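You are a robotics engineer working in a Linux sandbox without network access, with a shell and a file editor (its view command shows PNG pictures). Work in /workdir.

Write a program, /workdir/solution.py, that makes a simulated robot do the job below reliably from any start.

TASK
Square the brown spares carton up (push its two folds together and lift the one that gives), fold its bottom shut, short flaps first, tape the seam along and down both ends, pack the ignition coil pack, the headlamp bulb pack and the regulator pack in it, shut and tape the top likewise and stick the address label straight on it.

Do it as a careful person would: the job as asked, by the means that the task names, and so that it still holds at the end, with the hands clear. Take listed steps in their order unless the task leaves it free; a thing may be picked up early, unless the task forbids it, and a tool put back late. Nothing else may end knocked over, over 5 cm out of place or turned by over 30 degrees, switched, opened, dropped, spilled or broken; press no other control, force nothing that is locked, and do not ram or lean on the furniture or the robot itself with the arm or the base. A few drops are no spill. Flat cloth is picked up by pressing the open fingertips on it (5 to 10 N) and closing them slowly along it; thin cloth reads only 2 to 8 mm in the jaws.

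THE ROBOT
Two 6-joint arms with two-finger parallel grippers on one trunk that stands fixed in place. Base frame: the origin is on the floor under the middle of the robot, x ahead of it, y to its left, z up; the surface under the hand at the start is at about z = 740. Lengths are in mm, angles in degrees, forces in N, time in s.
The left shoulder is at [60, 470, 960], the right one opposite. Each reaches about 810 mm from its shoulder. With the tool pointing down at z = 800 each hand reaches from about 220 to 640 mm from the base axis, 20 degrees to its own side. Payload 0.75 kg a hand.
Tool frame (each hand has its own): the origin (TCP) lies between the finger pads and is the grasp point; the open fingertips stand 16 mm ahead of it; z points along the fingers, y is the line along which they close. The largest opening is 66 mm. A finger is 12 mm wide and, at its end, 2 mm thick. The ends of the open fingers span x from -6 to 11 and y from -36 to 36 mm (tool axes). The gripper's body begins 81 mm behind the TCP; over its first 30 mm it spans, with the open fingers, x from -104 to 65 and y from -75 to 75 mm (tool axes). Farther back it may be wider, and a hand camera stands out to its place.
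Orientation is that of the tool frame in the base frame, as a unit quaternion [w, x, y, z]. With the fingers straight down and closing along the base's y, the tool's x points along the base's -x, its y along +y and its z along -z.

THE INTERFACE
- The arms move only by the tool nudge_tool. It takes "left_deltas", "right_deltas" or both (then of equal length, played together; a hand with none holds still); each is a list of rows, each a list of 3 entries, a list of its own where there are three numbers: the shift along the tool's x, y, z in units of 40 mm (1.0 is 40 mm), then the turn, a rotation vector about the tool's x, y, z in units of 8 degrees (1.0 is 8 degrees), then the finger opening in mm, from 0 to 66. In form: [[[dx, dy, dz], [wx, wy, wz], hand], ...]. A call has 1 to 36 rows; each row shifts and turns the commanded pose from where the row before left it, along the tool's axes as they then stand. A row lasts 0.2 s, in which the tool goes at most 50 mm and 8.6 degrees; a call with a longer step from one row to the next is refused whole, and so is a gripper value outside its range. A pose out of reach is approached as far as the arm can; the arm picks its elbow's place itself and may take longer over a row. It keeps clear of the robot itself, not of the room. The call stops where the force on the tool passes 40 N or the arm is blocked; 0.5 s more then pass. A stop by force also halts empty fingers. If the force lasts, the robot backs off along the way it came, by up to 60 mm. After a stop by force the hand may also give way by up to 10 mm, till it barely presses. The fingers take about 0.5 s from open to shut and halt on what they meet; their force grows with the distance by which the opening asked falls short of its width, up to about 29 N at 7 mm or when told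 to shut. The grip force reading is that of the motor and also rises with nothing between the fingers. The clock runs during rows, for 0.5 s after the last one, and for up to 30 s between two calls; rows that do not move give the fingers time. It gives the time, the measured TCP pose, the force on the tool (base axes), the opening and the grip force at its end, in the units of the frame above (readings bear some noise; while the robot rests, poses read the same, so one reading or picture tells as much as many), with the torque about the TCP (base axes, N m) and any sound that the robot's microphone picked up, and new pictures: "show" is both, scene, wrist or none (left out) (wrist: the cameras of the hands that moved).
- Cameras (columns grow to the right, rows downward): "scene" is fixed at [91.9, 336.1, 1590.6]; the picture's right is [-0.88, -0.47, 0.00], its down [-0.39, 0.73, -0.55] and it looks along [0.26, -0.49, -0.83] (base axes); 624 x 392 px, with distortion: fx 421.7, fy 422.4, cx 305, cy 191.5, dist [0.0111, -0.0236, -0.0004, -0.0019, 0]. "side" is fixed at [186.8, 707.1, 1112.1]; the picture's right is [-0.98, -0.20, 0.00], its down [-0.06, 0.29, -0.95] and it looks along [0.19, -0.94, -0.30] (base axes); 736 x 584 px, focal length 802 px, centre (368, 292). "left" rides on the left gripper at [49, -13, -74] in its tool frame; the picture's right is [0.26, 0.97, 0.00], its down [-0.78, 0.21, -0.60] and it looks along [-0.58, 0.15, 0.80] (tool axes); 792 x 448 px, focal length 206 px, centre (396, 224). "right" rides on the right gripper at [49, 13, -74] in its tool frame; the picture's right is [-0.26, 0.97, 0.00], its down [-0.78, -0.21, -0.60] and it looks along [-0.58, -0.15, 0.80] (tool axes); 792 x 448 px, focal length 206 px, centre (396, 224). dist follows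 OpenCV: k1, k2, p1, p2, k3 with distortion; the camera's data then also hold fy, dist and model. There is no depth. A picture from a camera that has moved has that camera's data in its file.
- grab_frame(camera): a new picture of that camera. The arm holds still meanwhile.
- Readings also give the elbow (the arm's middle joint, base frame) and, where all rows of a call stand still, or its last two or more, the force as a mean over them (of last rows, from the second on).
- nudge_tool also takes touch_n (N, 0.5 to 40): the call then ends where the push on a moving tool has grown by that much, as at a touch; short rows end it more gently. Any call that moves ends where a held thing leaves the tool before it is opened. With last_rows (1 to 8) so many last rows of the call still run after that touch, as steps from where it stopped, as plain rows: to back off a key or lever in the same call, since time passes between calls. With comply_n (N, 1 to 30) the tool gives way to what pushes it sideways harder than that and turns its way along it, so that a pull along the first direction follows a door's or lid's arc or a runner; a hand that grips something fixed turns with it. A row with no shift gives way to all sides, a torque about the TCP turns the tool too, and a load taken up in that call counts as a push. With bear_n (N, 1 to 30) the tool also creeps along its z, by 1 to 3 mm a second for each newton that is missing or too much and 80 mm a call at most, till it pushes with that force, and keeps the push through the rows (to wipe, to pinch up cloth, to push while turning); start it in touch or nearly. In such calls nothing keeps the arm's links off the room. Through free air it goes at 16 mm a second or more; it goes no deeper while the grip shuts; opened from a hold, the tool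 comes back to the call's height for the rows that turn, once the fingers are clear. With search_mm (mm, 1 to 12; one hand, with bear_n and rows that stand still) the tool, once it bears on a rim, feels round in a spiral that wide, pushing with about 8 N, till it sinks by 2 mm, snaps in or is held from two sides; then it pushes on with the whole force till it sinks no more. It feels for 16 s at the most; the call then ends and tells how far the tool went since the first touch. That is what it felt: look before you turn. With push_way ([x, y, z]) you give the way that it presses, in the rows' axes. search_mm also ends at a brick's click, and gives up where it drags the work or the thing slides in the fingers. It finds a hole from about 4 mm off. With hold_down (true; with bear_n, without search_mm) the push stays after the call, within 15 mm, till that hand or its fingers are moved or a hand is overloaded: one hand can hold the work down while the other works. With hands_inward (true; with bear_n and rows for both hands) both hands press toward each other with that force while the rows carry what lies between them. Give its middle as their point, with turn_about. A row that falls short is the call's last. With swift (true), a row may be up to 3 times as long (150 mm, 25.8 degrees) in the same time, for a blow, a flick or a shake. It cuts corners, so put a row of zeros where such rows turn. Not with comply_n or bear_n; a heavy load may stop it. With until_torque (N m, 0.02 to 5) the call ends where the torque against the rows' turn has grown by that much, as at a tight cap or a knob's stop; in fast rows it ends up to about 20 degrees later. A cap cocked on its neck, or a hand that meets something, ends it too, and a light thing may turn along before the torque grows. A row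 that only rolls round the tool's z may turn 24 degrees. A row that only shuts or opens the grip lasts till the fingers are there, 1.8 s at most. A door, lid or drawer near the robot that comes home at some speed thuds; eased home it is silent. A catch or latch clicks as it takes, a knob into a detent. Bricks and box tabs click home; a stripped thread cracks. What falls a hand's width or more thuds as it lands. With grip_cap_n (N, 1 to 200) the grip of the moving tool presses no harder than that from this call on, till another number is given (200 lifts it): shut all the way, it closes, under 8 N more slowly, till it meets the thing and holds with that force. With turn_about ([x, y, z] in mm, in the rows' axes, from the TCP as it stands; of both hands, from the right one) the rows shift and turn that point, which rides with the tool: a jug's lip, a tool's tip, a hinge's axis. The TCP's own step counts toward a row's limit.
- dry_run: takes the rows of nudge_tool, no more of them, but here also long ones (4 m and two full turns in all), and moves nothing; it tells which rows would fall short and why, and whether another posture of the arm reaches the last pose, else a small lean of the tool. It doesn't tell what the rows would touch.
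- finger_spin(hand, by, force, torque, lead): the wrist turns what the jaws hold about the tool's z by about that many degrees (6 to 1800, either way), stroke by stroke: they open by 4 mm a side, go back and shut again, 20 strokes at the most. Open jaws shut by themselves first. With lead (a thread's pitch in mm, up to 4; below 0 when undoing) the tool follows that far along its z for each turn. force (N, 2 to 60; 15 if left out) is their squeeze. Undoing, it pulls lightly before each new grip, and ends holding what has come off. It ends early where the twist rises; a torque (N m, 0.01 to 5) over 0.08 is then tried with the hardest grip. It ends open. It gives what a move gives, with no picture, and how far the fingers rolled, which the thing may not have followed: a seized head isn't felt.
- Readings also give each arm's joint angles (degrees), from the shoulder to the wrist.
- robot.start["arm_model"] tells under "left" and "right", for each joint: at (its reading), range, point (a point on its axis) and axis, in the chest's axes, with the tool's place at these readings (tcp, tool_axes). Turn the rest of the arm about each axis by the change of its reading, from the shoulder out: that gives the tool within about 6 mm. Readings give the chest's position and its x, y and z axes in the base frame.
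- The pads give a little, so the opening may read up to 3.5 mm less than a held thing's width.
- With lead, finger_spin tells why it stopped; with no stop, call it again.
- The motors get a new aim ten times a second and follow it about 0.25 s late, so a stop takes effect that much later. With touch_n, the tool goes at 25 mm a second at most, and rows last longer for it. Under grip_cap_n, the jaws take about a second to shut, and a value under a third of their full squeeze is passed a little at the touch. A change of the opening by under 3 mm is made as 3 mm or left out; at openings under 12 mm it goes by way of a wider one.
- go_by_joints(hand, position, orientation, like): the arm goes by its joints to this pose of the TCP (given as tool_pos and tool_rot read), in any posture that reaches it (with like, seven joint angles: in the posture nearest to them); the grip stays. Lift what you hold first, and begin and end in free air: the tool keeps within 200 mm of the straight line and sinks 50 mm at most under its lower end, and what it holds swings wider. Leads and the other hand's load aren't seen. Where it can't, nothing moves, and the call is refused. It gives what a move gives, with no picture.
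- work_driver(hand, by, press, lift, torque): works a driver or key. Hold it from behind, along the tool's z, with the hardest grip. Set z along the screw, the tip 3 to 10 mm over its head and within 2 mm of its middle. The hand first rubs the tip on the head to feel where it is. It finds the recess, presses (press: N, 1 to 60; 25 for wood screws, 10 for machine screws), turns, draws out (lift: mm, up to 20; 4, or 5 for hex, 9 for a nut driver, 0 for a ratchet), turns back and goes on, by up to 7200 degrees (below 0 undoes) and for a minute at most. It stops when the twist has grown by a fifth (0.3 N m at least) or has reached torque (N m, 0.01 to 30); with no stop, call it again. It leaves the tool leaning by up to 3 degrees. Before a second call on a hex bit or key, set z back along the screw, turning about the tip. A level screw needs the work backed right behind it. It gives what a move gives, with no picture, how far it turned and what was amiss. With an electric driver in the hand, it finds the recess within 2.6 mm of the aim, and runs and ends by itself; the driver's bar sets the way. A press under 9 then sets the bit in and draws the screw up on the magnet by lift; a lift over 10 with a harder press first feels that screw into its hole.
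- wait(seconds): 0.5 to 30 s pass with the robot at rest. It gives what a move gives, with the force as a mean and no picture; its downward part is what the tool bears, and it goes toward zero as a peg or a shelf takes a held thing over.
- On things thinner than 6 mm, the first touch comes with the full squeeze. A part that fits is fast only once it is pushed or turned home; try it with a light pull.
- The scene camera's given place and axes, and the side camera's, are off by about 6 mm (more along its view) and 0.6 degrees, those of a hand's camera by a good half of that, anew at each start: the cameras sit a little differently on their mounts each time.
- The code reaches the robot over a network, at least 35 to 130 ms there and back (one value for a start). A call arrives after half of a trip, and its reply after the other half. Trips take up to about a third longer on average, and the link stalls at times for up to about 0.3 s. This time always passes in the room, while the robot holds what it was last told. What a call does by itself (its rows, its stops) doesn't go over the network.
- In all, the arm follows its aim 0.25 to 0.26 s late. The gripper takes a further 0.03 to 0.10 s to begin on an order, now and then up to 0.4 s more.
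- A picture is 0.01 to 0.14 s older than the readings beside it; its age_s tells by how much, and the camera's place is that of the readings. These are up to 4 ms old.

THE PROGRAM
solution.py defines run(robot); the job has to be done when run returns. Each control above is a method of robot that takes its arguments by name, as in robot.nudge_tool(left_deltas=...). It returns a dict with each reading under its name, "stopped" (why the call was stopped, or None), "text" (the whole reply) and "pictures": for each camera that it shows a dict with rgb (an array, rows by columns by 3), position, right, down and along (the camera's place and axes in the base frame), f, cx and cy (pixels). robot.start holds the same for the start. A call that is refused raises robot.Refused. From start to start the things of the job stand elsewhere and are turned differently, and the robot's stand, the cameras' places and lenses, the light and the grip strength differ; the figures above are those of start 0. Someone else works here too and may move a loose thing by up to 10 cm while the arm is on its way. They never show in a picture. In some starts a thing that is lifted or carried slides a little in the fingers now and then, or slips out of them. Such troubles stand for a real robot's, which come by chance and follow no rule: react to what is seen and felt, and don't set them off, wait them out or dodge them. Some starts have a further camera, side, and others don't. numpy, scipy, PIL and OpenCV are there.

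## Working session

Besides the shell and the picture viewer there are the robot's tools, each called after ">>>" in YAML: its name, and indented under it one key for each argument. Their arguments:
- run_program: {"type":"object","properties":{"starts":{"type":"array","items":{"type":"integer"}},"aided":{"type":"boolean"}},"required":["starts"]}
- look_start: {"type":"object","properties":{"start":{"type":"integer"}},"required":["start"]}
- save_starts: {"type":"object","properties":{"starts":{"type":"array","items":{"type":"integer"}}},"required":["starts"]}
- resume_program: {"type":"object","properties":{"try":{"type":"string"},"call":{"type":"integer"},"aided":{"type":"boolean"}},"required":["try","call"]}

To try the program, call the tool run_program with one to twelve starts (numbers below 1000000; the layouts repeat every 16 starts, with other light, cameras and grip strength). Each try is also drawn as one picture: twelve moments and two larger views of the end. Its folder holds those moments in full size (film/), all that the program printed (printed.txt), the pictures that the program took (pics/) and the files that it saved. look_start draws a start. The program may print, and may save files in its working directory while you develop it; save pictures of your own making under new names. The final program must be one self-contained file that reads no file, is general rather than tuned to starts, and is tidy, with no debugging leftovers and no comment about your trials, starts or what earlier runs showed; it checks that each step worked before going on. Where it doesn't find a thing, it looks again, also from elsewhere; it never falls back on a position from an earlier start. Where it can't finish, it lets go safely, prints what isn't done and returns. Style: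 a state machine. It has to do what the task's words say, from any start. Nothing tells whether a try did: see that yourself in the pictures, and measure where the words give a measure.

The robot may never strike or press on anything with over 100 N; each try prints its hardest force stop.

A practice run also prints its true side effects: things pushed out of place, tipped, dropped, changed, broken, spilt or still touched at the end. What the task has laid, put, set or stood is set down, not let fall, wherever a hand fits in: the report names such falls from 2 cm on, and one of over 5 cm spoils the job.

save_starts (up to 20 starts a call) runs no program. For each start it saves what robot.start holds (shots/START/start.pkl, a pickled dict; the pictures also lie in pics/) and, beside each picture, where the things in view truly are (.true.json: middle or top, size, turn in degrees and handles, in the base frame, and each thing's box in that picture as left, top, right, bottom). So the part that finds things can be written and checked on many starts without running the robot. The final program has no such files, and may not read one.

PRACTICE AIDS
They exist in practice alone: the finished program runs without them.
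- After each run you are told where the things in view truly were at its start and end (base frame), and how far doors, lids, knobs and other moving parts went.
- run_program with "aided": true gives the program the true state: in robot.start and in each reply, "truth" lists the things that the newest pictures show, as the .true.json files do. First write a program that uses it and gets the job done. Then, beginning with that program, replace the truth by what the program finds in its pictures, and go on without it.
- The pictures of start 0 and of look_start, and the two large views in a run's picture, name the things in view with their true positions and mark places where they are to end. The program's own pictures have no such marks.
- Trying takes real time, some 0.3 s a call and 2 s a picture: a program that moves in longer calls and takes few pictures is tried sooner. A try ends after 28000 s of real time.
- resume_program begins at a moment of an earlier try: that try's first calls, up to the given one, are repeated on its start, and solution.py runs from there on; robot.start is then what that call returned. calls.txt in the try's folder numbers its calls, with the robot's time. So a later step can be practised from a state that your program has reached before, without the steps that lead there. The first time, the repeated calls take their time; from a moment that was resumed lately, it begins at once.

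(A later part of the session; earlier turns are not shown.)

>>> run_program:
  starts: [56,57,58,59,60,61,62,63,64,65,66,67]

```text
start 56: the program ran to its end; ended at 878 s after 453 calls; force stops 0; side effects: none; picture: runs/126_start56/film.png
truly, at the start (base frame, mm): brown spares carton middle [386.0, -200.0, 742.0], turned -93.0 degrees; ignition coil pack middle [346.0, 240.0, 770.0], turned -97.0 degrees; brown spares carton inside top [341.0, -197.0, 818.0], turned -93.0 degrees; headlamp bulb pack middle [288.0, 138.0, 771.0], turned -97.0 degrees; regulator pack middle [378.0, 127.0, 767.0], turned -97.0 degrees; address label middle [508.0, 98.0, 815.0], turned -115.0 degrees; small goods board middle [338.0, 172.0, 744.0], turned -97.0 degrees; brown spares carton left wall middle [388.0, -165.0, 748.0], turned to 2.0 degrees (shut 90.0, open 0.0); brown spares carton left bottom flap middle [303.0, -160.0, 748.0], turned to 0.0 degrees (shut 90.0, open 0.0); brown spares carton front bottom flap middle [297.0, -195.0, 742.0], turned to 0.0 degrees (shut 90.0, open 0.0); label feeder middle [531.0, 87.0, 777.0], turned -115.0 degrees; brown spares carton left top flap middle [473.0, -170.0, 748.0], turned to 0.0 degrees (shut 90.0, open 0.0); brown spares carton back wall middle [377.0, -350.0, 751.0], turned to 178.0 degrees (shut 90.0, open 0.0); brown spares carton front top flap middle [475.0, -205.0, 742.0], turned to 0.0 degrees (shut 90.0, open 0.0); brown spares carton back bottom flap middle [288.0, -344.0, 751.0], turned to 0.0 degrees (shut 90.0, open 0.0); brown spares carton back top flap middle [466.0, -355.0, 751.0], turned to 0.0 degrees (shut 90.0, open 0.0)
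truly, at the end (base frame, mm): brown spares carton middle [315.0, -255.0, 792.0], turned 131.0 degrees; ignition coil pack middle [359.0, -179.0, 767.0], turned 132.0 degrees; headlamp bulb pack middle [400.0, -208.0, 768.0], turned -138.0 degrees; regulator pack middle [387.0, -188.0, 808.0], turned 43.0 degrees; address label middle [399.0, -176.0, 845.0], turned -139.0 degrees; brown spares carton front top flap middle [344.0, -230.0, 843.0], turned to 90.3 degrees (shut 90.0, open 0.0); brown spares carton left top flap middle [418.0, -260.0, 836.0], turned to 94.4 degrees (shut 90.0, open 0.0); red tape gun middle [433.0, -538.0, 769.0], turned 18.0 degrees; brown spares carton left wall middle [444.0, -288.0, 792.0], turned to 87.4 degrees (shut 90.0, open 0.0); brown spares carton back top flap middle [399.0, -175.0, 843.0], turned to 90.3 degrees (shut 90.0, open 0.0); brown spares carton right top flap middle [325.0, -146.0, 838.0], turned to 91.4 degrees (shut 90.0, open 0.0); brown spares carton front bottom flap middle [344.0, -230.0, 742.0], turned to 90.0 degrees (shut 90.0, open 0.0); brown spares carton left bottom flap middle [418.0, -260.0, 745.0], turned to 89.7 degrees (shut 90.0, open 0.0); yellow patch lead middle [556.0, 540.0, 742.0]; small goods board middle [338.0, 172.0, 744.0], turned -97.0 degrees; brown spares carton right wall middle [299.0, -118.0, 792.0], turned to 87.4 degrees (shut 90.0, open 0.0)
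truly, parts that move: brown spares carton left wall turns from 90 (shut) to 0 (open) degrees: 2 at the start, 2 to 135 on the way, 87.4 at the end; brown spares carton left bottom flap turns from 90 (shut) to 0 (open) degrees: 0 at the start, 0 to 172 on the way, 89.7 at the end; brown spares carton front bottom flap turns from 90 (shut) to 0 (open) degrees: 0 at the start, -0.3 to 90.4 on the way, 90 at the end; brown spares carton left top flap turns from 90 (shut) to 0 (open) degrees: 0 at the start, 0 to 172 on the way, 94.4 at the end; brown spares carton back wall turns from 90 (shut) to 0 (open) degrees: 178 at the start, 45 to 178 on the way, 92.6 at the end; brown spares carton front top flap turns from 90 (shut) to 0 (open) degrees: 0 at the start, -3.8 to 90.4 on the way, 90.3 at the end; brown spares carton back bottom flap turns from 90 (shut) to 0 (open) degrees: 0 at the start, -9.4 to 90.4 on the way, 90 at the end; brown spares carton back top flap turns from 90 (shut) to 0 (open) degrees: 0 at the start, -4.4 to 90.4 on the way, 90.3 at the end

start 57: the program ran to its end; ended at 875 s after 452 calls; force stops 0; side effects: none; picture: runs/126_start57/film.png
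truly, at the start (base frame, mm): brown spares carton middle [488.0, -150.0, 742.0], turned -80.0 degrees; ignition coil pack middle [393.0, 215.0, 770.0], turned -98.0 degrees; brown spares carton inside top [444.0, -158.0, 818.0], turned -80.0 degrees; headlamp bulb pack middle [333.0, 115.0, 771.0], turned -98.0 degrees; regulator pack middle [422.0, 102.0, 767.0], turned -98.0 degrees; address label middle [590.0, 92.0, 815.0], turned -91.0 degrees; small goods board middle [383.0, 148.0, 744.0], turned -98.0 degrees; brown spares carton back bottom flap middle [427.0, -314.0, 751.0], turned to 0.0 degrees (shut 90.0, open 0.0); brown spares carton front bottom flap middle [400.0, -166.0, 742.0], turned to 0.0 degrees (shut 90.0, open 0.0); brown spares carton left bottom flap middle [398.0, -131.0, 748.0], turned to 0.0 degrees (shut 90.0, open 0.0); brown spares carton back wall middle [515.0, -298.0, 751.0], turned to 178.0 degrees (shut 90.0, open 0.0); brown spares carton right bottom flap middle [438.0, -347.0, 744.0], turned to -0.0 degrees (shut 90.0, open 0.0); brown spares carton left wall middle [482.0, -116.0, 748.0], turned to 2.0 degrees (shut 90.0, open 0.0); brown spares carton right wall middle [521.0, -332.0, 744.0], turned to 2.0 degrees (shut 90.0, open 0.0); brown spares carton back top flap middle [602.0, -282.0, 751.0], turned to 0.0 degrees (shut 90.0, open 0.0); brown spares carton front top flap middle [575.0, -134.0, 742.0], turned to 0.0 degrees (shut 90.0, open 0.0)
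truly, at the end (base frame, mm): brown spares carton middle [318.0, -245.0, 792.0], turned 131.0 degrees; ignition coil pack middle [357.0, -172.0, 767.0], turned -47.0 degrees; brown spares carton inside top [375.0, -195.0, 748.0], turned 131.0 degrees; headlamp bulb pack middle [404.0, -196.0, 768.0], turned -139.0 degrees; regulator pack middle [391.0, -178.0, 807.0], turned 44.0 degrees; address label middle [399.0, -171.0, 845.0], turned -139.0 degrees
truly, parts that move: brown spares carton back bottom flap turns from 90 (shut) to 0 (open) degrees: 0 at the start, -8.2 to 90.4 on the way, 90 at the end; brown spares carton front bottom flap turns from 90 (shut) to 0 (open) degrees: 0 at the start, -0.3 to 90.5 on the way, 90 at the end; brown spares carton left bottom flap turns from 90 (shut) to 0 (open) degrees: 0 at the start, 0 to 172 on the way, 89.7 at the end; brown spares carton back wall turns from 90 (shut) to 0 (open) degrees: 178 at the start, 45 to 178 on the way, 92.5 at the end; brown spares carton right bottom flap turns from 90 (shut) to 0 (open) degrees: -0 at the start, -0 to 172 on the way, 89.9 at the end; brown spares carton left wall turns from 90 (shut) to 0 (open) degrees: 2 at the start, 2 to 135 on the way, 87.5 at the end; brown spares carton right wall turns from 90 (shut) to 0 (open) degrees: 2 at the start, 2 to 135 on the way, 87.5 at the end; brown spares carton back top flap turns from 90 (shut) to 0 (open) degrees: 0 at the start, -3.2 to 90.4 on the way, 90.4 at the end

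start 58: the program ran to its end; ended at 1821 s after 938 calls; force stops 4, the hardest at 40 N; side effects: none; picture: runs/126_start58/film.png
truly, at the start (base frame, mm): brown spares carton middle [472.0, -208.0, 742.0], turned -94.0 degrees; ignition coil pack middle [372.0, 110.0, 770.0], turned -75.0 degrees; brown spares carton inside top [428.0, -205.0, 818.0], turned -94.0 degrees; headlamp bulb pack middle [356.0, -5.0, 771.0], turned -75.0 degrees; regulator pack middle [443.0, 17.0, 767.0], turned -75.0 degrees; address label middle [567.0, 111.0, 815.0], turned -80.0 degrees; small goods board middle [389.0, 45.0, 744.0], turned -75.0 degrees; brown spares carton back bottom flap middle [374.0, -352.0, 751.0], turned to 0.0 degrees (shut 90.0, open 0.0); brown spares carton front bottom flap middle [384.0, -202.0, 742.0], turned to 0.0 degrees (shut 90.0, open 0.0); brown spares carton left bottom flap middle [390.0, -167.0, 748.0], turned to 0.0 degrees (shut 90.0, open 0.0); brown spares carton back wall middle [463.0, -358.0, 751.0], turned to 178.0 degrees (shut 90.0, open 0.0); brown spares carton left wall middle [475.0, -173.0, 748.0], turned to 2.0 degrees (shut 90.0, open 0.0); brown spares carton back top flap middle [551.0, -363.0, 751.0], turned to 0.0 degrees (shut 90.0, open 0.0); brown spares carton front top flap middle [561.0, -214.0, 742.0], turned to 0.0 degrees (shut 90.0, open 0.0); brown spares carton left top flap middle [559.0, -178.0, 748.0], turned to 0.0 degrees (shut 90.0, open 0.0); brown spares carton right top flap middle [545.0, -398.0, 744.0], turned to -0.0 degrees (shut 90.0, open 0.0)
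truly, at the end (base frame, mm): brown spares carton middle [290.0, -273.0, 792.0], turned 129.0 degrees; ignition coil pack middle [340.0, -194.0, 767.0], turned 129.0 degrees; headlamp bulb pack middle [379.0, -228.0, 768.0], turned 39.0 degrees; regulator pack middle [363.0, -207.0, 808.0], turned -138.0 degrees; address label middle [380.0, -201.0, 845.0], turned -140.0 degrees; brown spares carton front top flap middle [320.0, -249.0, 843.0], turned to 90.3 degrees (shut 90.0, open 0.0); brown spares carton left top flap middle [393.0, -281.0, 836.0], turned to 95.0 degrees (shut 90.0, open 0.0); brown spares carton left wall middle [418.0, -310.0, 792.0], turned to 87.4 degrees (shut 90.0, open 0.0); brown spares carton back top flap middle [376.0, -196.0, 843.0], turned to 90.4 degrees (shut 90.0, open 0.0); brown spares carton right top flap middle [303.0, -164.0, 835.0], turned to 95.9 degrees (shut 90.0, open 0.0); brown spares carton front bottom flap middle [320.0, -249.0, 742.0], turned to 90.0 degrees (shut 90.0, open 0.0); red tape gun middle [500.0, -568.0, 769.0], turned 12.0 degrees; brown spares carton back wall middle [405.0, -172.0, 792.0], turned to 92.6 degrees (shut 90.0, open 0.0); brown spares carton right wall middle [278.0, -136.0, 792.0], turned to 87.4 degrees (shut 90.0, open 0.0); brown spares carton back bottom flap middle [376.0, -196.0, 742.0], turned to 90.0 degrees (shut 90.0, open 0.0); brown spares carton right bottom flap middle [303.0, -164.0, 745.0], turned to 89.7 degrees (shut 90.0, open 0.0)
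truly, parts that move: brown spares carton back bottom flap turns from 90 (shut) to 0 (open) degrees: 0 at the start, -16.2 to 90.6 on the way, 90 at the end; brown spares carton front bottom flap turns from 90 (shut) to 0 (open) degrees: 0 at the start, -9.4 to 90.4 on the way, 90 at the end; brown spares carton left bottom flap turns from 90 (shut) to 0 (open) degrees: 0 at the start, 0 to 172 on the way, 89.7 at the end; brown spares carton back wall turns from 90 (shut) to 0 (open) degrees: 178 at the start, 45 to 178 on the way, 92.6 at the end; brown spares carton left wall turns from 90 (shut) to 0 (open) degrees: 2 at the start, 2 to 135 on the way, 87.4 at the end; brown spares carton back top flap turns from 90 (shut) to 0 (open) degrees: 0 at the start, -2.4 to 90.5 on the way, 90.4 at the end; brown spares carton front top flap turns from 90 (shut) to 0 (open) degrees: 0 at the start, -4.6 to 90.5 on the way, 90.3 at the end; brown spares carton left top flap turns from 90 (shut) to 0 (open) degrees: 0 at the start, 0 to 172 on the way, 95 at the end

start 59: the program ran to its end; ended at 446 s after 261 calls; force stops 1, the hardest at 40 N; side effects: none; picture: runs/126_start59/film.png
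truly, at the start (base frame, mm): brown spares carton middle [376.0, -180.0, 742.0], turned -99.0 degrees; ignition coil pack middle [337.0, 222.0, 770.0], turned -93.0 degrees; brown spares carton inside top [332.0, -173.0, 818.0], turned -99.0 degrees; headlamp bulb pack middle [286.0, 117.0, 771.0], turned -93.0 degrees; regulator pack middle [375.0, 112.0, 767.0], turned -93.0 degrees; address label middle [533.0, 99.0, 815.0], turned -84.0 degrees; small goods board middle [333.0, 154.0, 744.0], turned -93.0 degrees; brown spares carton left wall middle [381.0, -145.0, 748.0], turned to 2.0 degrees (shut 90.0, open 0.0); brown spares carton left bottom flap middle [298.0, -132.0, 748.0], turned to 0.0 degrees (shut 90.0, open 0.0); brown spares carton front bottom flap middle [288.0, -166.0, 742.0], turned to 0.0 degrees (shut 90.0, open 0.0); brown spares carton left top flap middle [465.0, -158.0, 748.0], turned to 0.0 degrees (shut 90.0, open 0.0); brown spares carton back wall middle [352.0, -328.0, 751.0], turned to 178.0 degrees (shut 90.0, open 0.0); brown spares carton front top flap middle [464.0, -194.0, 742.0], turned to 0.0 degrees (shut 90.0, open 0.0); brown spares carton back bottom flap middle [265.0, -314.0, 751.0], turned to 0.0 degrees (shut 90.0, open 0.0); label feeder middle [559.0, 102.0, 777.0], turned -84.0 degrees; brown spares carton back top flap middle [440.0, -342.0, 751.0], turned to 0.0 degrees (shut 90.0, open 0.0)
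truly, at the end (base frame, mm): brown spares carton middle [368.0, -151.0, 866.0], turned -61.0 degrees; ignition coil pack middle [337.0, 222.0, 770.0], turned -93.0 degrees; brown spares carton inside top [435.0, -114.0, 911.0], turned -61.0 degrees; headlamp bulb pack middle [286.0, 117.0, 771.0], turned -93.0 degrees; regulator pack middle [375.0, 112.0, 767.0], turned -93.0 degrees; address label middle [533.0, 99.0, 815.0], turned -84.0 degrees; red tape gun middle [405.0, -598.0, 769.0], turned 18.0 degrees; brown spares carton front bottom flap middle [372.0, -149.0, 955.0], turned to 7.7 degrees (shut 90.0, open 0.0); brown spares carton right bottom flap middle [473.0, -181.0, 912.0], turned to 92.3 degrees (shut 90.0, open 0.0); brown spares carton right wall middle [490.0, -215.0, 866.0], turned to 87.4 degrees (shut 90.0, open 0.0); brown spares carton front top flap middle [368.0, -151.0, 778.0], turned to 0.2 degrees (shut 90.0, open 0.0); brown spares carton right top flap middle [490.0, -215.0, 781.0], turned to 1.0 degrees (shut 90.0, open 0.0); small goods board middle [333.0, 154.0, 744.0], turned -93.0 degrees
truly, parts that move: brown spares carton left wall turns from 90 (shut) to 0 (open) degrees: 2 at the start, 2 to 135 on the way, 87.4 at the end; brown spares carton left bottom flap turns from 90 (shut) to 0 (open) degrees: 0 at the start, 0 to 172 on the way, 94.5 at the end; brown spares carton front bottom flap turns from 90 (shut) to 0 (open) degrees: 0 at the start, -7.4 to 21.5 on the way, 7.7 at the end; brown spares carton left top flap turns from 90 (shut) to 0 (open) degrees: 0 at the start, -0.4 to 0 on the way, -0.3 at the end; brown spares carton back wall turns from 90 (shut) to 0 (open) degrees: 178 at the start, 45 to 178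 on the way, 92.6 at the end; brown spares carton front top flap turns from 90 (shut) to 0 (open) degrees: 0 at the start, -0.2 to 7.1 on the way, 0.2 at the end; brown spares carton back bottom flap turns from 90 (shut) to 0 (open) degrees: 0 at the start, -22.4 to 82.2 on the way, 40.8 at the end; brown spares carton back top flap turns from 90 (shut) to 0 (open) degrees: 0 at the start, -2.1 to 18.7 on the way, 6.7 at the end

start 60: the program ran to its end; ended at 990 s after 540 calls; force stops 1, the hardest at 40 N; side effects: none; picture: runs/126_start60/film.png
truly, at the start (base frame, mm): brown spares carton middle [426.0, -217.0, 742.0], turned -80.0 degrees; ignition coil pack middle [378.0, 177.0, 770.0], turned -87.0 degrees; brown spares carton inside top [382.0, -225.0, 818.0], turned -80.0 degrees; headlamp bulb pack middle [340.0, 66.0, 771.0], turned -87.0 degrees; regulator pack middle [430.0, 72.0, 767.0], turned -87.0 degrees; address label middle [552.0, 95.0, 815.0], turned -76.0 degrees; small goods board middle [382.0, 109.0, 744.0], turned -87.0 degrees; brown spares carton left bottom flap middle [336.0, -198.0, 748.0], turned to 0.0 degrees (shut 90.0, open 0.0); brown spares carton left wall middle [419.0, -182.0, 748.0], turned to 2.0 degrees (shut 90.0, open 0.0); brown spares carton front bottom flap middle [338.0, -233.0, 742.0], turned to 0.0 degrees (shut 90.0, open 0.0); brown spares carton left top flap middle [503.0, -167.0, 748.0], turned to 0.0 degrees (shut 90.0, open 0.0); label feeder middle [577.0, 101.0, 777.0], turned -76.0 degrees; brown spares carton front top flap middle [513.0, -201.0, 742.0], turned to 0.0 degrees (shut 90.0, open 0.0); brown spares carton back bottom flap middle [365.0, -380.0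, 751.0], turned to 0.0 degrees (shut 90.0, open 0.0); brown spares carton back wall middle [453.0, -364.0, 751.0], turned to 178.0 degrees (shut 90.0, open 0.0); brown spares carton back top flap middle [540.0, -348.0, 751.0], turned to 0.0 degrees (shut 90.0, open 0.0)
truly, at the end (base frame, mm): brown spares carton middle [327.0, -245.0, 792.0], turned 132.0 degrees; address label middle [409.0, -170.0, 845.0], turned -138.0 degrees; brown spares carton front top flap middle [356.0, -219.0, 843.0], turned to 90.3 degrees (shut 90.0, open 0.0); brown spares carton left top flap middle [431.0, -246.0, 836.0], turned to 94.4 degrees (shut 90.0, open 0.0); brown spares carton left wall middle [458.0, -273.0, 792.0], turned to 87.4 degrees (shut 90.0, open 0.0); brown spares carton back top flap middle [408.0, -162.0, 843.0], turned to 90.4 degrees (shut 90.0, open 0.0); brown spares carton right top flap middle [333.0, -135.0, 836.0], turned to 94.1 degrees (shut 90.0, open 0.0); red tape gun middle [499.0, -635.0, 769.0], turned 18.0 degrees; brown spares carton right wall middle [307.0, -108.0, 792.0], turned to 87.4 degrees (shut 90.0, open 0.0)
truly, parts that move: brown spares carton left bottom flap turns from 90 (shut) to 0 (open) degrees: 0 at the start, 0 to 172 on the way, 89.7 at the end; brown spares carton left wall turns from 90 (shut) to 0 (open) degrees: 2 at the start, 2 to 135 on the way, 87.4 at the end; brown spares carton front bottom flap turns from 90 (shut) to 0 (open) degrees: 0 at the start, 0 to 90.5 on the way, 90.1 at the end; brown spares carton left top flap turns from 90 (shut) to 0 (open) degrees: 0 at the start, 0 to 172 on the way, 94.4 at the end; brown spares carton front top flap turns from 90 (shut) to 0 (open) degrees: 0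 at the start, -0.7 to 90.5 on the way, 90.3 at the end; brown spares carton back bottom flap turns from 90 (shut) to 0 (open) degrees: 0 at the start, -9.1 to 90.4 on the way, 90 at the end; brown spares carton back wall turns from 90 (shut) to 0 (open) degrees: 178 at the start, 45 to 178 on the way, 92.6 at the end; brown spares carton back top flap turns from 90 (shut) to 0 (open) degrees: 0 at the start, -3.2 to 90.4 on the way, 90.4 at the end

start 61: the program ran to its end; ended at 880 s after 460 calls; force stops 0; side effects: none; picture: runs/126_start61/film.png
truly, at the start (base frame, mm): brown spares carton middle [468.0, -155.0, 742.0], turned -80.0 degrees; ignition coil pack middle [391.0, 176.0, 770.0], turned -100.0 degrees; brown spares carton inside top [424.0, -163.0, 818.0], turned -80.0 degrees; headlamp bulb pack middle [328.0, 78.0, 771.0], turned -100.0 degrees; regulator pack middle [417.0, 62.0, 767.0], turned -100.0 degrees; address label middle [569.0, 112.0, 815.0], turned -116.0 degrees; small goods board middle [380.0, 109.0, 744.0], turned -100.0 degrees; brown spares carton front bottom flap middle [380.0, -170.0, 742.0], turned to 0.0 degrees (shut 90.0, open 0.0); brown spares carton left bottom flap middle [378.0, -135.0, 748.0], turned to 0.0 degrees (shut 90.0, open 0.0); brown spares carton back bottom flap middle [406.0, -318.0, 751.0], turned to 0.0 degrees (shut 90.0, open 0.0); brown spares carton left wall middle [461.0, -120.0, 748.0], turned to 2.0 degrees (shut 90.0, open 0.0); brown spares carton right bottom flap middle [416.0, -352.0, 744.0], turned to -0.0 degrees (shut 90.0, open 0.0); brown spares carton back wall middle [494.0, -302.0, 751.0], turned to 178.0 degrees (shut 90.0, open 0.0); brown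 spares carton right wall middle [500.0, -337.0, 744.0], turned to 2.0 degrees (shut 90.0, open 0.0); label feeder middle [593.0, 100.0, 777.0], turned -116.0 degrees; brown spares carton left top flap middle [545.0, -105.0, 748.0], turned to 0.0 degrees (shut 90.0, open 0.0)
truly, at the end (base frame, mm): brown spares carton middle [330.0, -243.0, 792.0], turned 132.0 degrees; ignition coil pack middle [373.0, -167.0, 767.0], turned -47.0 degrees; brown spares carton inside top [387.0, -191.0, 748.0], turned 132.0 degrees; headlamp bulb pack middle [418.0, -192.0, 768.0], turned -136.0 degrees; regulator pack middle [402.0, -172.0, 808.0], turned -135.0 degrees; address label middle [413.0, -162.0, 845.0], turned -136.0 degrees; red tape gun middle [459.0, -549.0, 769.0], turned 3.0 degrees; brown spares carton front top flap middle [359.0, -217.0, 843.0], turned to 90.3 degrees (shut 90.0, open 0.0)
truly, parts that move: brown spares carton front bottom flap turns from 90 (shut) to 0 (open) degrees: 0 at the start, 0 to 90.4 on the way, 90 at the end; brown spares carton left bottom flap turns from 90 (shut) to 0 (open) degrees: 0 at the start, 0 to 172 on the way, 89.7 at the end; brown spares carton back bottom flap turns from 90 (shut) to 0 (open) degrees: 0 at the start, -8.9 to 90.4 on the way, 90 at the end; brown spares carton left wall turns from 90 (shut) to 0 (open) degrees: 2 at the start, 2 to 135 on the way, 87.4 at the end; brown spares carton right bottom flap turns from 90 (shut) to 0 (open) degrees: -0 at the start, -0 to 172 on the way, 89.8 at the end; brown spares carton back wall turns from 90 (shut) to 0 (open) degrees: 178 at the start, 45 to 178 on the way, 92.6 at the end; brown spares carton right wall turns from 90 (shut) to 0 (open) degrees: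 2 at the start, 2 to 135 on the way, 87.4 at the end; brown spares carton left top flap turns from 90 (shut) to 0 (open) degrees: 0 at the start, 0 to 172 on the way, 94.1 at the end

start 62: the program ran to its end; ended at 980 s after 508 calls; force stops 0; side effects: none; picture: runs/126_start62/film.png
truly, at the start (base frame, mm): brown spares carton middle [458.0, -138.0, 742.0], turned -85.0 degrees; ignition coil pack middle [382.0, 248.0, 770.0], turned -90.0 degrees; brown spares carton inside top [414.0, -142.0, 818.0], turned -85.0 degrees; headlamp bulb pack middle [337.0, 140.0, 771.0], turned -90.0 degrees; regulator pack middle [427.0, 140.0, 767.0], turned -90.0 degrees; address label middle [571.0, 178.0, 815.0], turned -110.0 degrees; small goods board middle [382.0, 180.0, 744.0], turned -90.0 degrees; brown spares carton left bottom flap middle [370.0, -110.0, 748.0], turned to 0.0 degrees (shut 90.0, open 0.0); brown spares carton front bottom flap middle [370.0, -146.0, 742.0], turned to 0.0 degrees (shut 90.0, open 0.0); brown spares carton left wall middle [455.0, -103.0, 748.0], turned to 2.0 degrees (shut 90.0, open 0.0); brown spares carton back bottom flap middle [383.0, -295.0, 751.0], turned to 0.0 degrees (shut 90.0, open 0.0); brown spares carton back wall middle [472.0, -287.0, 751.0], turned to 178.0 degrees (shut 90.0, open 0.0); label feeder middle [596.0, 169.0, 777.0], turned -110.0 degrees; brown spares carton left top flap middle [540.0, -95.0, 748.0], turned to 0.0 degrees (shut 90.0, open 0.0); brown spares carton front top flap middle [547.0, -130.0, 742.0], turned to 0.0 degrees (shut 90.0, open 0.0); brown spares carton back top flap middle [560.0, -279.0, 751.0], turned to 0.0 degrees (shut 90.0, open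 0.0)
truly, at the end (base frame, mm): brown spares carton middle [325.0, -240.0, 792.0], turned 133.0 degrees; address label middle [406.0, -163.0, 845.0], turned -136.0 degrees; brown spares carton front top flap middle [353.0, -214.0, 843.0], turned to 90.3 degrees (shut 90.0, open 0.0); brown spares carton left top flap middle [428.0, -239.0, 836.0], turned to 95.2 degrees (shut 90.0, open 0.0); red tape gun middle [477.0, -498.0, 769.0], turned 35.0 degrees; brown spares carton left wall middle [456.0, -266.0, 792.0], turned to 87.4 degrees (shut 90.0, open 0.0); brown spares carton back top flap middle [405.0, -156.0, 843.0], turned to 90.4 degrees (shut 90.0, open 0.0); brown spares carton right top flap middle [329.0, -130.0, 836.0], turned to 94.7 degrees (shut 90.0, open 0.0)
truly, parts that move: brown spares carton left bottom flap turns from 90 (shut) to 0 (open) degrees: 0 at the start, 0 to 172 on the way, 89.7 at the end; brown spares carton front bottom flap turns from 90 (shut) to 0 (open) degrees: 0 at the start, 0 to 90.5 on the way, 90.2 at the end; brown spares carton left wall turns from 90 (shut) to 0 (open) degrees: 2 at the start, 2 to 135 on the way, 87.4 at the end; brown spares carton back bottom flap turns from 90 (shut) to 0 (open) degrees: 0 at the start, -8.6 to 90.5 on the way, 90.2 at the end; brown spares carton back wall turns from 90 (shut) to 0 (open) degrees: 178 at the start, 45 to 178 on the way, 92.6 at the end; brown spares carton left top flap turns from 90 (shut) to 0 (open) degrees: 0 at the start, 0 to 172 on the way, 95.2 at the end; brown spares carton front top flap turns from 90 (shut) to 0 (open) degrees: 0 at the start, -0.5 to 90.5 on the way, 90.3 at the end; brown spares carton back top flap turns from 90 (shut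) to 0 (open) degrees: 0 at the start, -2.4 to 90.4 on the way, 90.4 at the end

start 63: the program ran to its end; ended at 880 s after 460 calls; force stops 0; side effects: none; picture: runs/126_start63/film.png
truly, at the start (base frame, mm): brown spares carton middle [453.0, -147.0, 742.0], turned -97.0 degrees; ignition coil pack middle [428.0, 263.0, 770.0], turned -115.0 degrees; brown spares carton inside top [409.0, -141.0, 818.0], turned -97.0 degrees; headlamp bulb pack middle [341.0, 184.0, 771.0], turned -115.0 degrees; regulator pack middle [422.0, 146.0, 767.0], turned -115.0 degrees; address label middle [598.0, 151.0, 815.0], turned -108.0 degrees; small goods board middle [399.0, 201.0, 744.0], turned -115.0 degrees; brown spares carton left bottom flap middle [373.0, -102.0, 748.0], turned to 0.0 degrees (shut 90.0, open 0.0); brown spares carton front bottom flap middle [365.0, -136.0, 742.0], turned to 0.0 degrees (shut 90.0, open 0.0); brown spares carton left wall middle [457.0, -112.0, 748.0], turned to 2.0 degrees (shut 90.0, open 0.0); brown spares carton back bottom flap middle [347.0, -285.0, 751.0], turned to 0.0 degrees (shut 90.0, open 0.0); label feeder middle [622.0, 143.0, 777.0], turned -108.0 degrees; brown spares carton back wall middle [435.0, -295.0, 751.0], turned to 178.0 degrees (shut 90.0, open 0.0); brown spares carton left top flap middle [542.0, -122.0, 748.0], turned to 0.0 degrees (shut 90.0, open 0.0); brown spares carton right wall middle [431.0, -330.0, 744.0], turned to 2.0 degrees (shut 90.0, open 0.0); brown spares carton front top flap middle [541.0, -157.0, 742.0], turned to 0.0 degrees (shut 90.0, open 0.0)
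truly, at the end (base frame, mm): brown spares carton middle [330.0, -250.0, 792.0], turned 133.0 degrees; ignition coil pack middle [369.0, -173.0, 767.0], turned 134.0 degrees; brown spares carton inside top [386.0, -198.0, 748.0], turned 133.0 degrees; headlamp bulb pack middle [413.0, -200.0, 768.0], turned -136.0 degrees; regulator pack middle [398.0, -182.0, 808.0], turned -134.0 degrees; address label middle [410.0, -169.0, 845.0], turned -136.0 degrees; red tape gun middle [458.0, -475.0, 769.0], turned -12.0 degrees; small goods board middle [399.0, 201.0, 744.0], turned -115.0 degrees; brown spares carton front top flap middle [358.0, -224.0, 843.0], turned to 90.3 degrees (shut 90.0, open 0.0)
truly, parts that move: brown spares carton left bottom flap turns from 90 (shut) to 0 (open) degrees: 0 at the start, 0 to 172 on the way, 89.7 at the end; brown spares carton front bottom flap turns from 90 (shut) to 0 (open) degrees: 0 at the start, 0 to 90.4 on the way, 90 at the end; brown spares carton left wall turns from 90 (shut) to 0 (open) degrees: 2 at the start, 2 to 135 on the way, 87.4 at the end; brown spares carton back bottom flap turns from 90 (shut) to 0 (open) degrees: 0 at the start, -7.8 to 90.4 on the way, 90 at the end; brown spares carton back wall turns from 90 (shut) to 0 (open) degrees: 178 at the start, 45 to 178 on the way, 92.6 at the end; brown spares carton left top flap turns from 90 (shut) to 0 (open) degrees: 0 at the start, 0 to 172 on the way, 94.5 at the end; brown spares carton right wall turns from 90 (shut) to 0 (open) degrees: 2 at the start, 2 to 87.7 on the way, 87.4 at the end; brown spares carton front top flap turns from 90 (shut) to 0 (open) degrees: 0 at the start, -1.5 to 90.5 on the way, 90.3 at the end

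start 64: the program ran to its end; ended at 840 s after 427 calls; force stops 0; side effects: none; picture: runs/126_start64/film.png
truly, at the start (base frame, mm): brown spares carton middle [387.0, -150.0, 742.0], turned -90.0 degrees; ignition coil pack middle [332.0, 198.0, 770.0], turned -90.0 degrees; brown spares carton inside top [342.0, -150.0, 818.0], turned -90.0 degrees; headlamp bulb pack middle [287.0, 90.0, 771.0], turned -90.0 degrees; regulator pack middle [377.0, 90.0, 767.0], turned -90.0 degrees; address label middle [506.0, 120.0, 815.0], turned -90.0 degrees; small goods board middle [332.0, 130.0, 744.0], turned -90.0 degrees; label feeder middle [532.0, 120.0, 777.0], turned -90.0 degrees; brown spares carton back wall middle [387.0, -300.0, 751.0], turned to 178.0 degrees (shut 90.0, open 0.0); brown spares carton back bottom flap middle [298.0, -300.0, 751.0], turned to 0.0 degrees (shut 90.0, open 0.0); brown spares carton front bottom flap middle [298.0, -150.0, 742.0], turned to 0.0 degrees (shut 90.0, open 0.0); brown spares carton left wall middle [387.0, -115.0, 748.0], turned to 2.0 degrees (shut 90.0, open 0.0); brown spares carton left bottom flap middle [302.0, -115.0, 748.0], turned to 0.0 degrees (shut 90.0, open 0.0); brown spares carton back top flap middle [476.0, -300.0, 751.0], turned to 0.0 degrees (shut 90.0, open 0.0); brown spares carton front top flap middle [476.0, -150.0, 742.0], turned to 0.0 degrees (shut 90.0, open 0.0); brown spares carton left top flap middle [472.0, -115.0, 748.0], turned to 0.0 degrees (shut 90.0, open 0.0)
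truly, at the end (base frame, mm): brown spares carton middle [326.0, -232.0, 792.0], turned 132.0 degrees; ignition coil pack middle [367.0, -158.0, 767.0], turned -46.0 degrees; brown spares carton inside top [383.0, -180.0, 748.0], turned 132.0 degrees; headlamp bulb pack middle [412.0, -183.0, 769.0], turned -136.0 degrees; regulator pack middle [396.0, -163.0, 808.0], turned -134.0 degrees; address label middle [406.0, -154.0, 845.0], turned -138.0 degrees; brown spares carton front top flap middle [354.0, -206.0, 843.0], turned to 90.3 degrees (shut 90.0, open 0.0); red tape gun middle [426.0, -549.0, 769.0], turned 10.0 degrees; brown spares carton left top flap middle [429.0, -234.0, 836.0], turned to 94.7 degrees (shut 90.0, open 0.0); brown spares carton left wall middle [456.0, -261.0, 792.0], turned to 87.4 degrees (shut 90.0, open 0.0); brown spares carton back top flap middle [407.0, -150.0, 843.0], turned to 90.4 degrees (shut 90.0, open 0.0); brown spares carton right top flap middle [332.0, -122.0, 836.0], turned to 94.7 degrees (shut 90.0, open 0.0); brown spares carton front bottom flap middle [354.0, -207.0, 742.0], turned to 90.0 degrees (shut 90.0, open 0.0); brown spares carton left bottom flap middle [429.0, -234.0, 745.0], turned to 89.7 degrees (shut 90.0, open 0.0)
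truly, parts that move: brown spares carton back wall turns from 90 (shut) to 0 (open) degrees: 178 at the start, 45 to 178 on the way, 92.6 at the end; brown spares carton back bottom flap turns from 90 (shut) to 0 (open) degrees: 0 at the start, -8.1 to 90.5 on the way, 90 at the end; brown spares carton front bottom flap turns from 90 (shut) to 0 (open) degrees: 0 at the start, -0.3 to 90.5 on the way, 90 at the end; brown spares carton left wall turns from 90 (shut) to 0 (open) degrees: 2 at the start, 2 to 135 on the way, 87.4 at the end; brown spares carton left bottom flap turns from 90 (shut) to 0 (open) degrees: 0 at the start, 0 to 172 on the way, 89.7 at the end; brown spares carton back top flap turns from 90 (shut) to 0 (open) degrees: 0 at the start, -2.7 to 90.4 on the way, 90.4 at the end; brown spares carton front top flap turns from 90 (shut) to 0 (open) degrees: 0 at the start, -0.9 to 90.5 on the way, 90.3 at the end; brown spares carton left top flap turns from 90 (shut) to 0 (open) degrees: 0 at the start, 0 to 172 on the way, 94.7 at the end

start 65: the program ran to its end; ended at 919 s after 473 calls; force stops 0; side effects: none; picture: runs/126_start65/film.png
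truly, at the start (base frame, mm): brown spares carton middle [440.0, -146.0, 742.0], turned -103.0 degrees; ignition coil pack middle [372.0, 278.0, 770.0], turned -84.0 degrees; brown spares carton inside top [397.0, -136.0, 818.0], turned -103.0 degrees; headlamp bulb pack middle [339.0, 166.0, 771.0], turned -84.0 degrees; regulator pack middle [429.0, 176.0, 767.0], turned -84.0 degrees; address label middle [545.0, 183.0, 815.0], turned -94.0 degrees; small goods board middle [379.0, 211.0, 744.0], turned -84.0 degrees; brown spares carton left bottom flap middle [365.0, -93.0, 748.0], turned to 0.0 degrees (shut 90.0, open 0.0); brown spares carton front bottom flap middle [354.0, -127.0, 742.0], turned to 0.0 degrees (shut 90.0, open 0.0); label feeder middle [571.0, 181.0, 777.0], turned -94.0 degrees; brown spares carton back bottom flap middle [321.0, -273.0, 751.0], turned to 0.0 degrees (shut 90.0, open 0.0); brown spares carton left wall middle [448.0, -112.0, 748.0], turned to 2.0 degrees (shut 90.0, open 0.0); brown spares carton back wall middle [407.0, -293.0, 751.0], turned to 178.0 degrees (shut 90.0, open 0.0); brown spares carton right bottom flap middle [317.0, -308.0, 744.0], turned to -0.0 degrees (shut 90.0, open 0.0); brown spares carton left top flap middle [531.0, -131.0, 748.0], turned to 0.0 degrees (shut 90.0, open 0.0); brown spares carton front top flap middle [527.0, -166.0, 742.0], turned to 0.0 degrees (shut 90.0, open 0.0)
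truly, at the end (base frame, mm): brown spares carton middle [315.0, -236.0, 792.0], turned 130.0 degrees; address label middle [402.0, -162.0, 845.0], turned -140.0 degrees; brown spares carton front top flap middle [344.0, -211.0, 843.0], turned to 90.4 degrees (shut 90.0, open 0.0); brown spares carton left top flap middle [418.0, -242.0, 836.0], turned to 95.3 degrees (shut 90.0, open 0.0); brown spares carton left wall middle [443.0, -270.0, 792.0], turned to 87.4 degrees (shut 90.0, open 0.0); red tape gun middle [507.0, -496.0, 769.0], turned 19.0 degrees; brown spares carton back top flap middle [399.0, -157.0, 843.0], turned to 90.4 degrees (shut 90.0, open 0.0); brown spares carton right top flap middle [325.0, -126.0, 836.0], turned to 94.6 degrees (shut 90.0, open 0.0); small goods board middle [379.0, 211.0, 744.0], turned -84.0 degrees
truly, parts that move: brown spares carton left bottom flap turns from 90 (shut) to 0 (open) degrees: 0 at the start, 0 to 172 on the way, 89.7 at the end; brown spares carton front bottom flap turns from 90 (shut) to 0 (open) degrees: 0 at the start, 0 to 90.5 on the way, 90.1 at the end; brown spares carton back bottom flap turns from 90 (shut) to 0 (open) degrees: 0 at the start, -8.7 to 90.4 on the way, 90.1 at the end; brown spares carton left wall turns from 90 (shut) to 0 (open) degrees: 2 at the start, 2 to 135 on the way, 87.4 at the end; brown spares carton back wall turns from 90 (shut) to 0 (open) degrees: 178 at the start, 45 to 178 on the way, 92.6 at the end; brown spares carton right bottom flap turns from 90 (shut) to 0 (open) degrees: -0 at the start, -0 to 172 on the way, 89.7 at the end; brown spares carton left top flap turns from 90 (shut) to 0 (open) degrees: 0 at the start, 0 to 172 on the way, 95.3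 at the end; brown spares carton front top flap turns from 90 (shut) to 0 (open) degrees: 0 at the start, -1.1 to 90.5 on the way, 90.4 at the end

start 66: the program ran to its end; ended at 907 s after 451 calls; force stops 0; side effects: none; picture: runs/126_start66/film.png
truly, at the start (base frame, mm): brown spares carton middle [412.0, -101.0, 742.0], turned -97.0 degrees; ignition coil pack middle [395.0, 219.0, 770.0], turned -92.0 degrees; brown spares carton inside top [367.0, -96.0, 818.0], turned -97.0 degrees; headlamp bulb pack middle [345.0, 113.0, 771.0], turned -92.0 degrees; regulator pack middle [435.0, 109.0, 767.0], turned -92.0 degrees; address label middle [591.0, 197.0, 815.0], turned -118.0 degrees; small goods board middle [392.0, 151.0, 744.0], turned -92.0 degrees; brown spares carton back bottom flap middle [305.0, -239.0, 751.0], turned to 0.0 degrees (shut 90.0, open 0.0); brown spares carton front bottom flap middle [324.0, -90.0, 742.0], turned to 0.0 degrees (shut 90.0, open 0.0); brown spares carton left bottom flap middle [332.0, -56.0, 748.0], turned to 0.0 degrees (shut 90.0, open 0.0); brown spares carton back wall middle [393.0, -250.0, 751.0], turned to 178.0 degrees (shut 90.0, open 0.0); brown spares carton left wall middle [416.0, -66.0, 748.0], turned to 2.0 degrees (shut 90.0, open 0.0); brown spares carton back top flap middle [482.0, -261.0, 751.0], turned to 0.0 degrees (shut 90.0, open 0.0); brown spares carton left top flap middle [500.0, -77.0, 748.0], turned to 0.0 degrees (shut 90.0, open 0.0); brown spares carton front top flap middle [500.0, -112.0, 742.0], turned to 0.0 degrees (shut 90.0, open 0.0); label feeder middle [614.0, 185.0, 777.0], turned -118.0 degrees
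truly, at the end (base frame, mm): brown spares carton middle [329.0, -247.0, 792.0], turned 133.0 degrees; ignition coil pack middle [369.0, -168.0, 767.0], turned 133.0 degrees; brown spares carton inside top [385.0, -194.0, 748.0], turned 133.0 degrees; headlamp bulb pack middle [413.0, -194.0, 768.0], turned -137.0 degrees; regulator pack middle [400.0, -174.0, 808.0], turned 46.0 degrees; address label middle [409.0, -168.0, 845.0], turned -137.0 degrees; brown spares carton right top flap middle [333.0, -137.0, 836.0], turned to 94.3 degrees (shut 90.0, open 0.0); brown spares carton front top flap middle [356.0, -220.0, 843.0], turned to 90.3 degrees (shut 90.0, open 0.0); brown spares carton back top flap middle [408.0, -163.0, 843.0], turned to 90.4 degrees (shut 90.0, open 0.0); brown spares carton right wall middle [306.0, -110.0, 792.0], turned to 87.4 degrees (shut 90.0, open 0.0); brown spares carton left top flap middle [432.0, -247.0, 836.0], turned to 94.2 degrees (shut 90.0, open 0.0); red tape gun middle [480.0, -525.0, 769.0], turned 15.0 degrees; brown spares carton left wall middle [459.0, -273.0, 792.0], turned to 87.4 degrees (shut 90.0, open 0.0); brown spares carton back wall middle [436.0, -137.0, 792.0], turned to 92.6 degrees (shut 90.0, open 0.0); brown spares carton front bottom flap middle [356.0, -220.0, 742.0], turned to 90.0 degrees (shut 90.0, open 0.0); brown spares carton left bottom flap middle [432.0, -247.0, 745.0], turned to 89.7 degrees (shut 90.0, open 0.0)
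truly, parts that move: brown spares carton back bottom flap turns from 90 (shut) to 0 (open) degrees: 0 at the start, -7.1 to 90.4 on the way, 90 at the end; brown spares carton front bottom flap turns from 90 (shut) to 0 (open) degrees: 0 at the start, -0.5 to 90.5 on the way, 90 at the end; brown spares carton left bottom flap turns from 90 (shut) to 0 (open) degrees: 0 at the start, 0 to 172 on the way, 89.7 at the end; brown spares carton back wall turns from 90 (shut) to 0 (open) degrees: 178 at the start, 45 to 178 on the way, 92.6 at the end; brown spares carton left wall turns from 90 (shut) to 0 (open) degrees: 2 at the start, 2 to 135 on the way, 87.4 at the end; brown spares carton back top flap turns from 90 (shut) to 0 (open) degrees: 0 at the start, -3 to 90.4 on the way, 90.4 at the end; brown spares carton left top flap turns from 90 (shut) to 0 (open) degrees: 0 at the start, 0 to 172 on the way, 94.2 at the end; brown spares carton front top flap turns from 90 (shut) to 0 (open) degrees: 0 at the start, -0.6 to 90.5 on the way, 90.3 at the end

start 67: the program ran to its end; ended at 1062 s after 540 calls; force stops 1, the hardest at 40 N; side effects: none; picture: runs/126_start67/film.png
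truly, at the start (base frame, mm): brown spares carton middle [432.0, -141.0, 742.0], turned -85.0 degrees; ignition coil pack middle [382.0, 248.0, 770.0], turned -90.0 degrees; brown spares carton inside top [388.0, -145.0, 818.0], turned -85.0 degrees; headlamp bulb pack middle [337.0, 140.0, 771.0], turned -90.0 degrees; regulator pack middle [427.0, 140.0, 767.0], turned -90.0 degrees; address label middle [590.0, 170.0, 815.0], turned -83.0 degrees; brown spares carton left bottom flap middle [345.0, -113.0, 748.0], turned to 0.0 degrees (shut 90.0, open 0.0); brown spares carton front bottom flap middle [344.0, -149.0, 742.0], turned to 0.0 degrees (shut 90.0, open 0.0); brown spares carton left wall middle [430.0, -106.0, 748.0], turned to 2.0 degrees (shut 90.0, open 0.0); brown spares carton left top flap middle [514.0, -99.0, 748.0], turned to 0.0 degrees (shut 90.0, open 0.0); brown spares carton back bottom flap middle [356.0, -298.0, 751.0], turned to 0.0 degrees (shut 90.0, open 0.0); brown spares carton back wall middle [445.0, -291.0, 751.0], turned to 178.0 degrees (shut 90.0, open 0.0); brown spares carton front top flap middle [521.0, -134.0, 742.0], turned to 0.0 degrees (shut 90.0, open 0.0); brown spares carton back top flap middle [533.0, -283.0, 751.0], turned to 0.0 degrees (shut 90.0, open 0.0); small goods board middle [382.0, 180.0, 744.0], turned -90.0 degrees; label feeder middle [616.0, 173.0, 777.0], turned -83.0 degrees
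truly, at the end (base frame, mm): brown spares carton middle [327.0, -266.0, 792.0], turned 132.0 degrees; address label middle [410.0, -189.0, 845.0], turned -138.0 degrees; brown spares carton front top flap middle [356.0, -241.0, 843.0], turned to 90.3 degrees (shut 90.0, open 0.0); brown spares carton left top flap middle [430.0, -268.0, 836.0], turned to 94.9 degrees (shut 90.0, open 0.0); red tape gun middle [437.0, -549.0, 769.0], turned 8.0 degrees; brown spares carton left wall middle [457.0, -295.0, 792.0], turned to 87.4 degrees (shut 90.0, open 0.0); brown spares carton back top flap middle [408.0, -184.0, 843.0], turned to 90.4 degrees (shut 90.0, open 0.0); brown spares carton right top flap middle [334.0, -156.0, 836.0], turned to 94.7 degrees (shut 90.0, open 0.0); brown spares carton right wall middle [307.0, -129.0, 792.0], turned to 87.4 degrees (shut 90.0, open 0.0); small goods board middle [382.0, 180.0, 744.0], turned -90.0 degrees; brown spares carton back wall middle [437.0, -158.0, 792.0], turned to 92.6 degrees (shut 90.0, open 0.0)
truly, parts that move: brown spares carton left bottom flap turns from 90 (shut) to 0 (open) degrees: 0 at the start, 0 to 172 on the way, 89.7 at the end; brown spares carton front bottom flap turns from 90 (shut) to 0 (open) degrees: 0 at the start, 0 to 90.4 on the way, 90 at the end; brown spares carton left wall turns from 90 (shut) to 0 (open) degrees: 2 at the start, 2 to 135 on the way, 87.4 at the end; brown spares carton left top flap turns from 90 (shut) to 0 (open) degrees: 0 at the start, 0 to 172 on the way, 94.9 at the end; brown spares carton back bottom flap turns from 90 (shut) to 0 (open) degrees: 0 at the start, -8.3 to 90.5 on the way, 90 at the end; brown spares carton back wall turns from 90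 (shut) to 0 (open) degrees: 178 at the start, 45 to 178 on the way, 92.6 at the end; brown spares carton front top flap turns from 90 (shut) to 0 (open) degrees: 0 at the start, 0 to 90.5 on the way, 90.3 at the end; brown spares carton back top flap turns from 90 (shut) to 0 (open) degrees: 0 at the start, -3.4 to 90.4 on the way, 90.4 at the end
```

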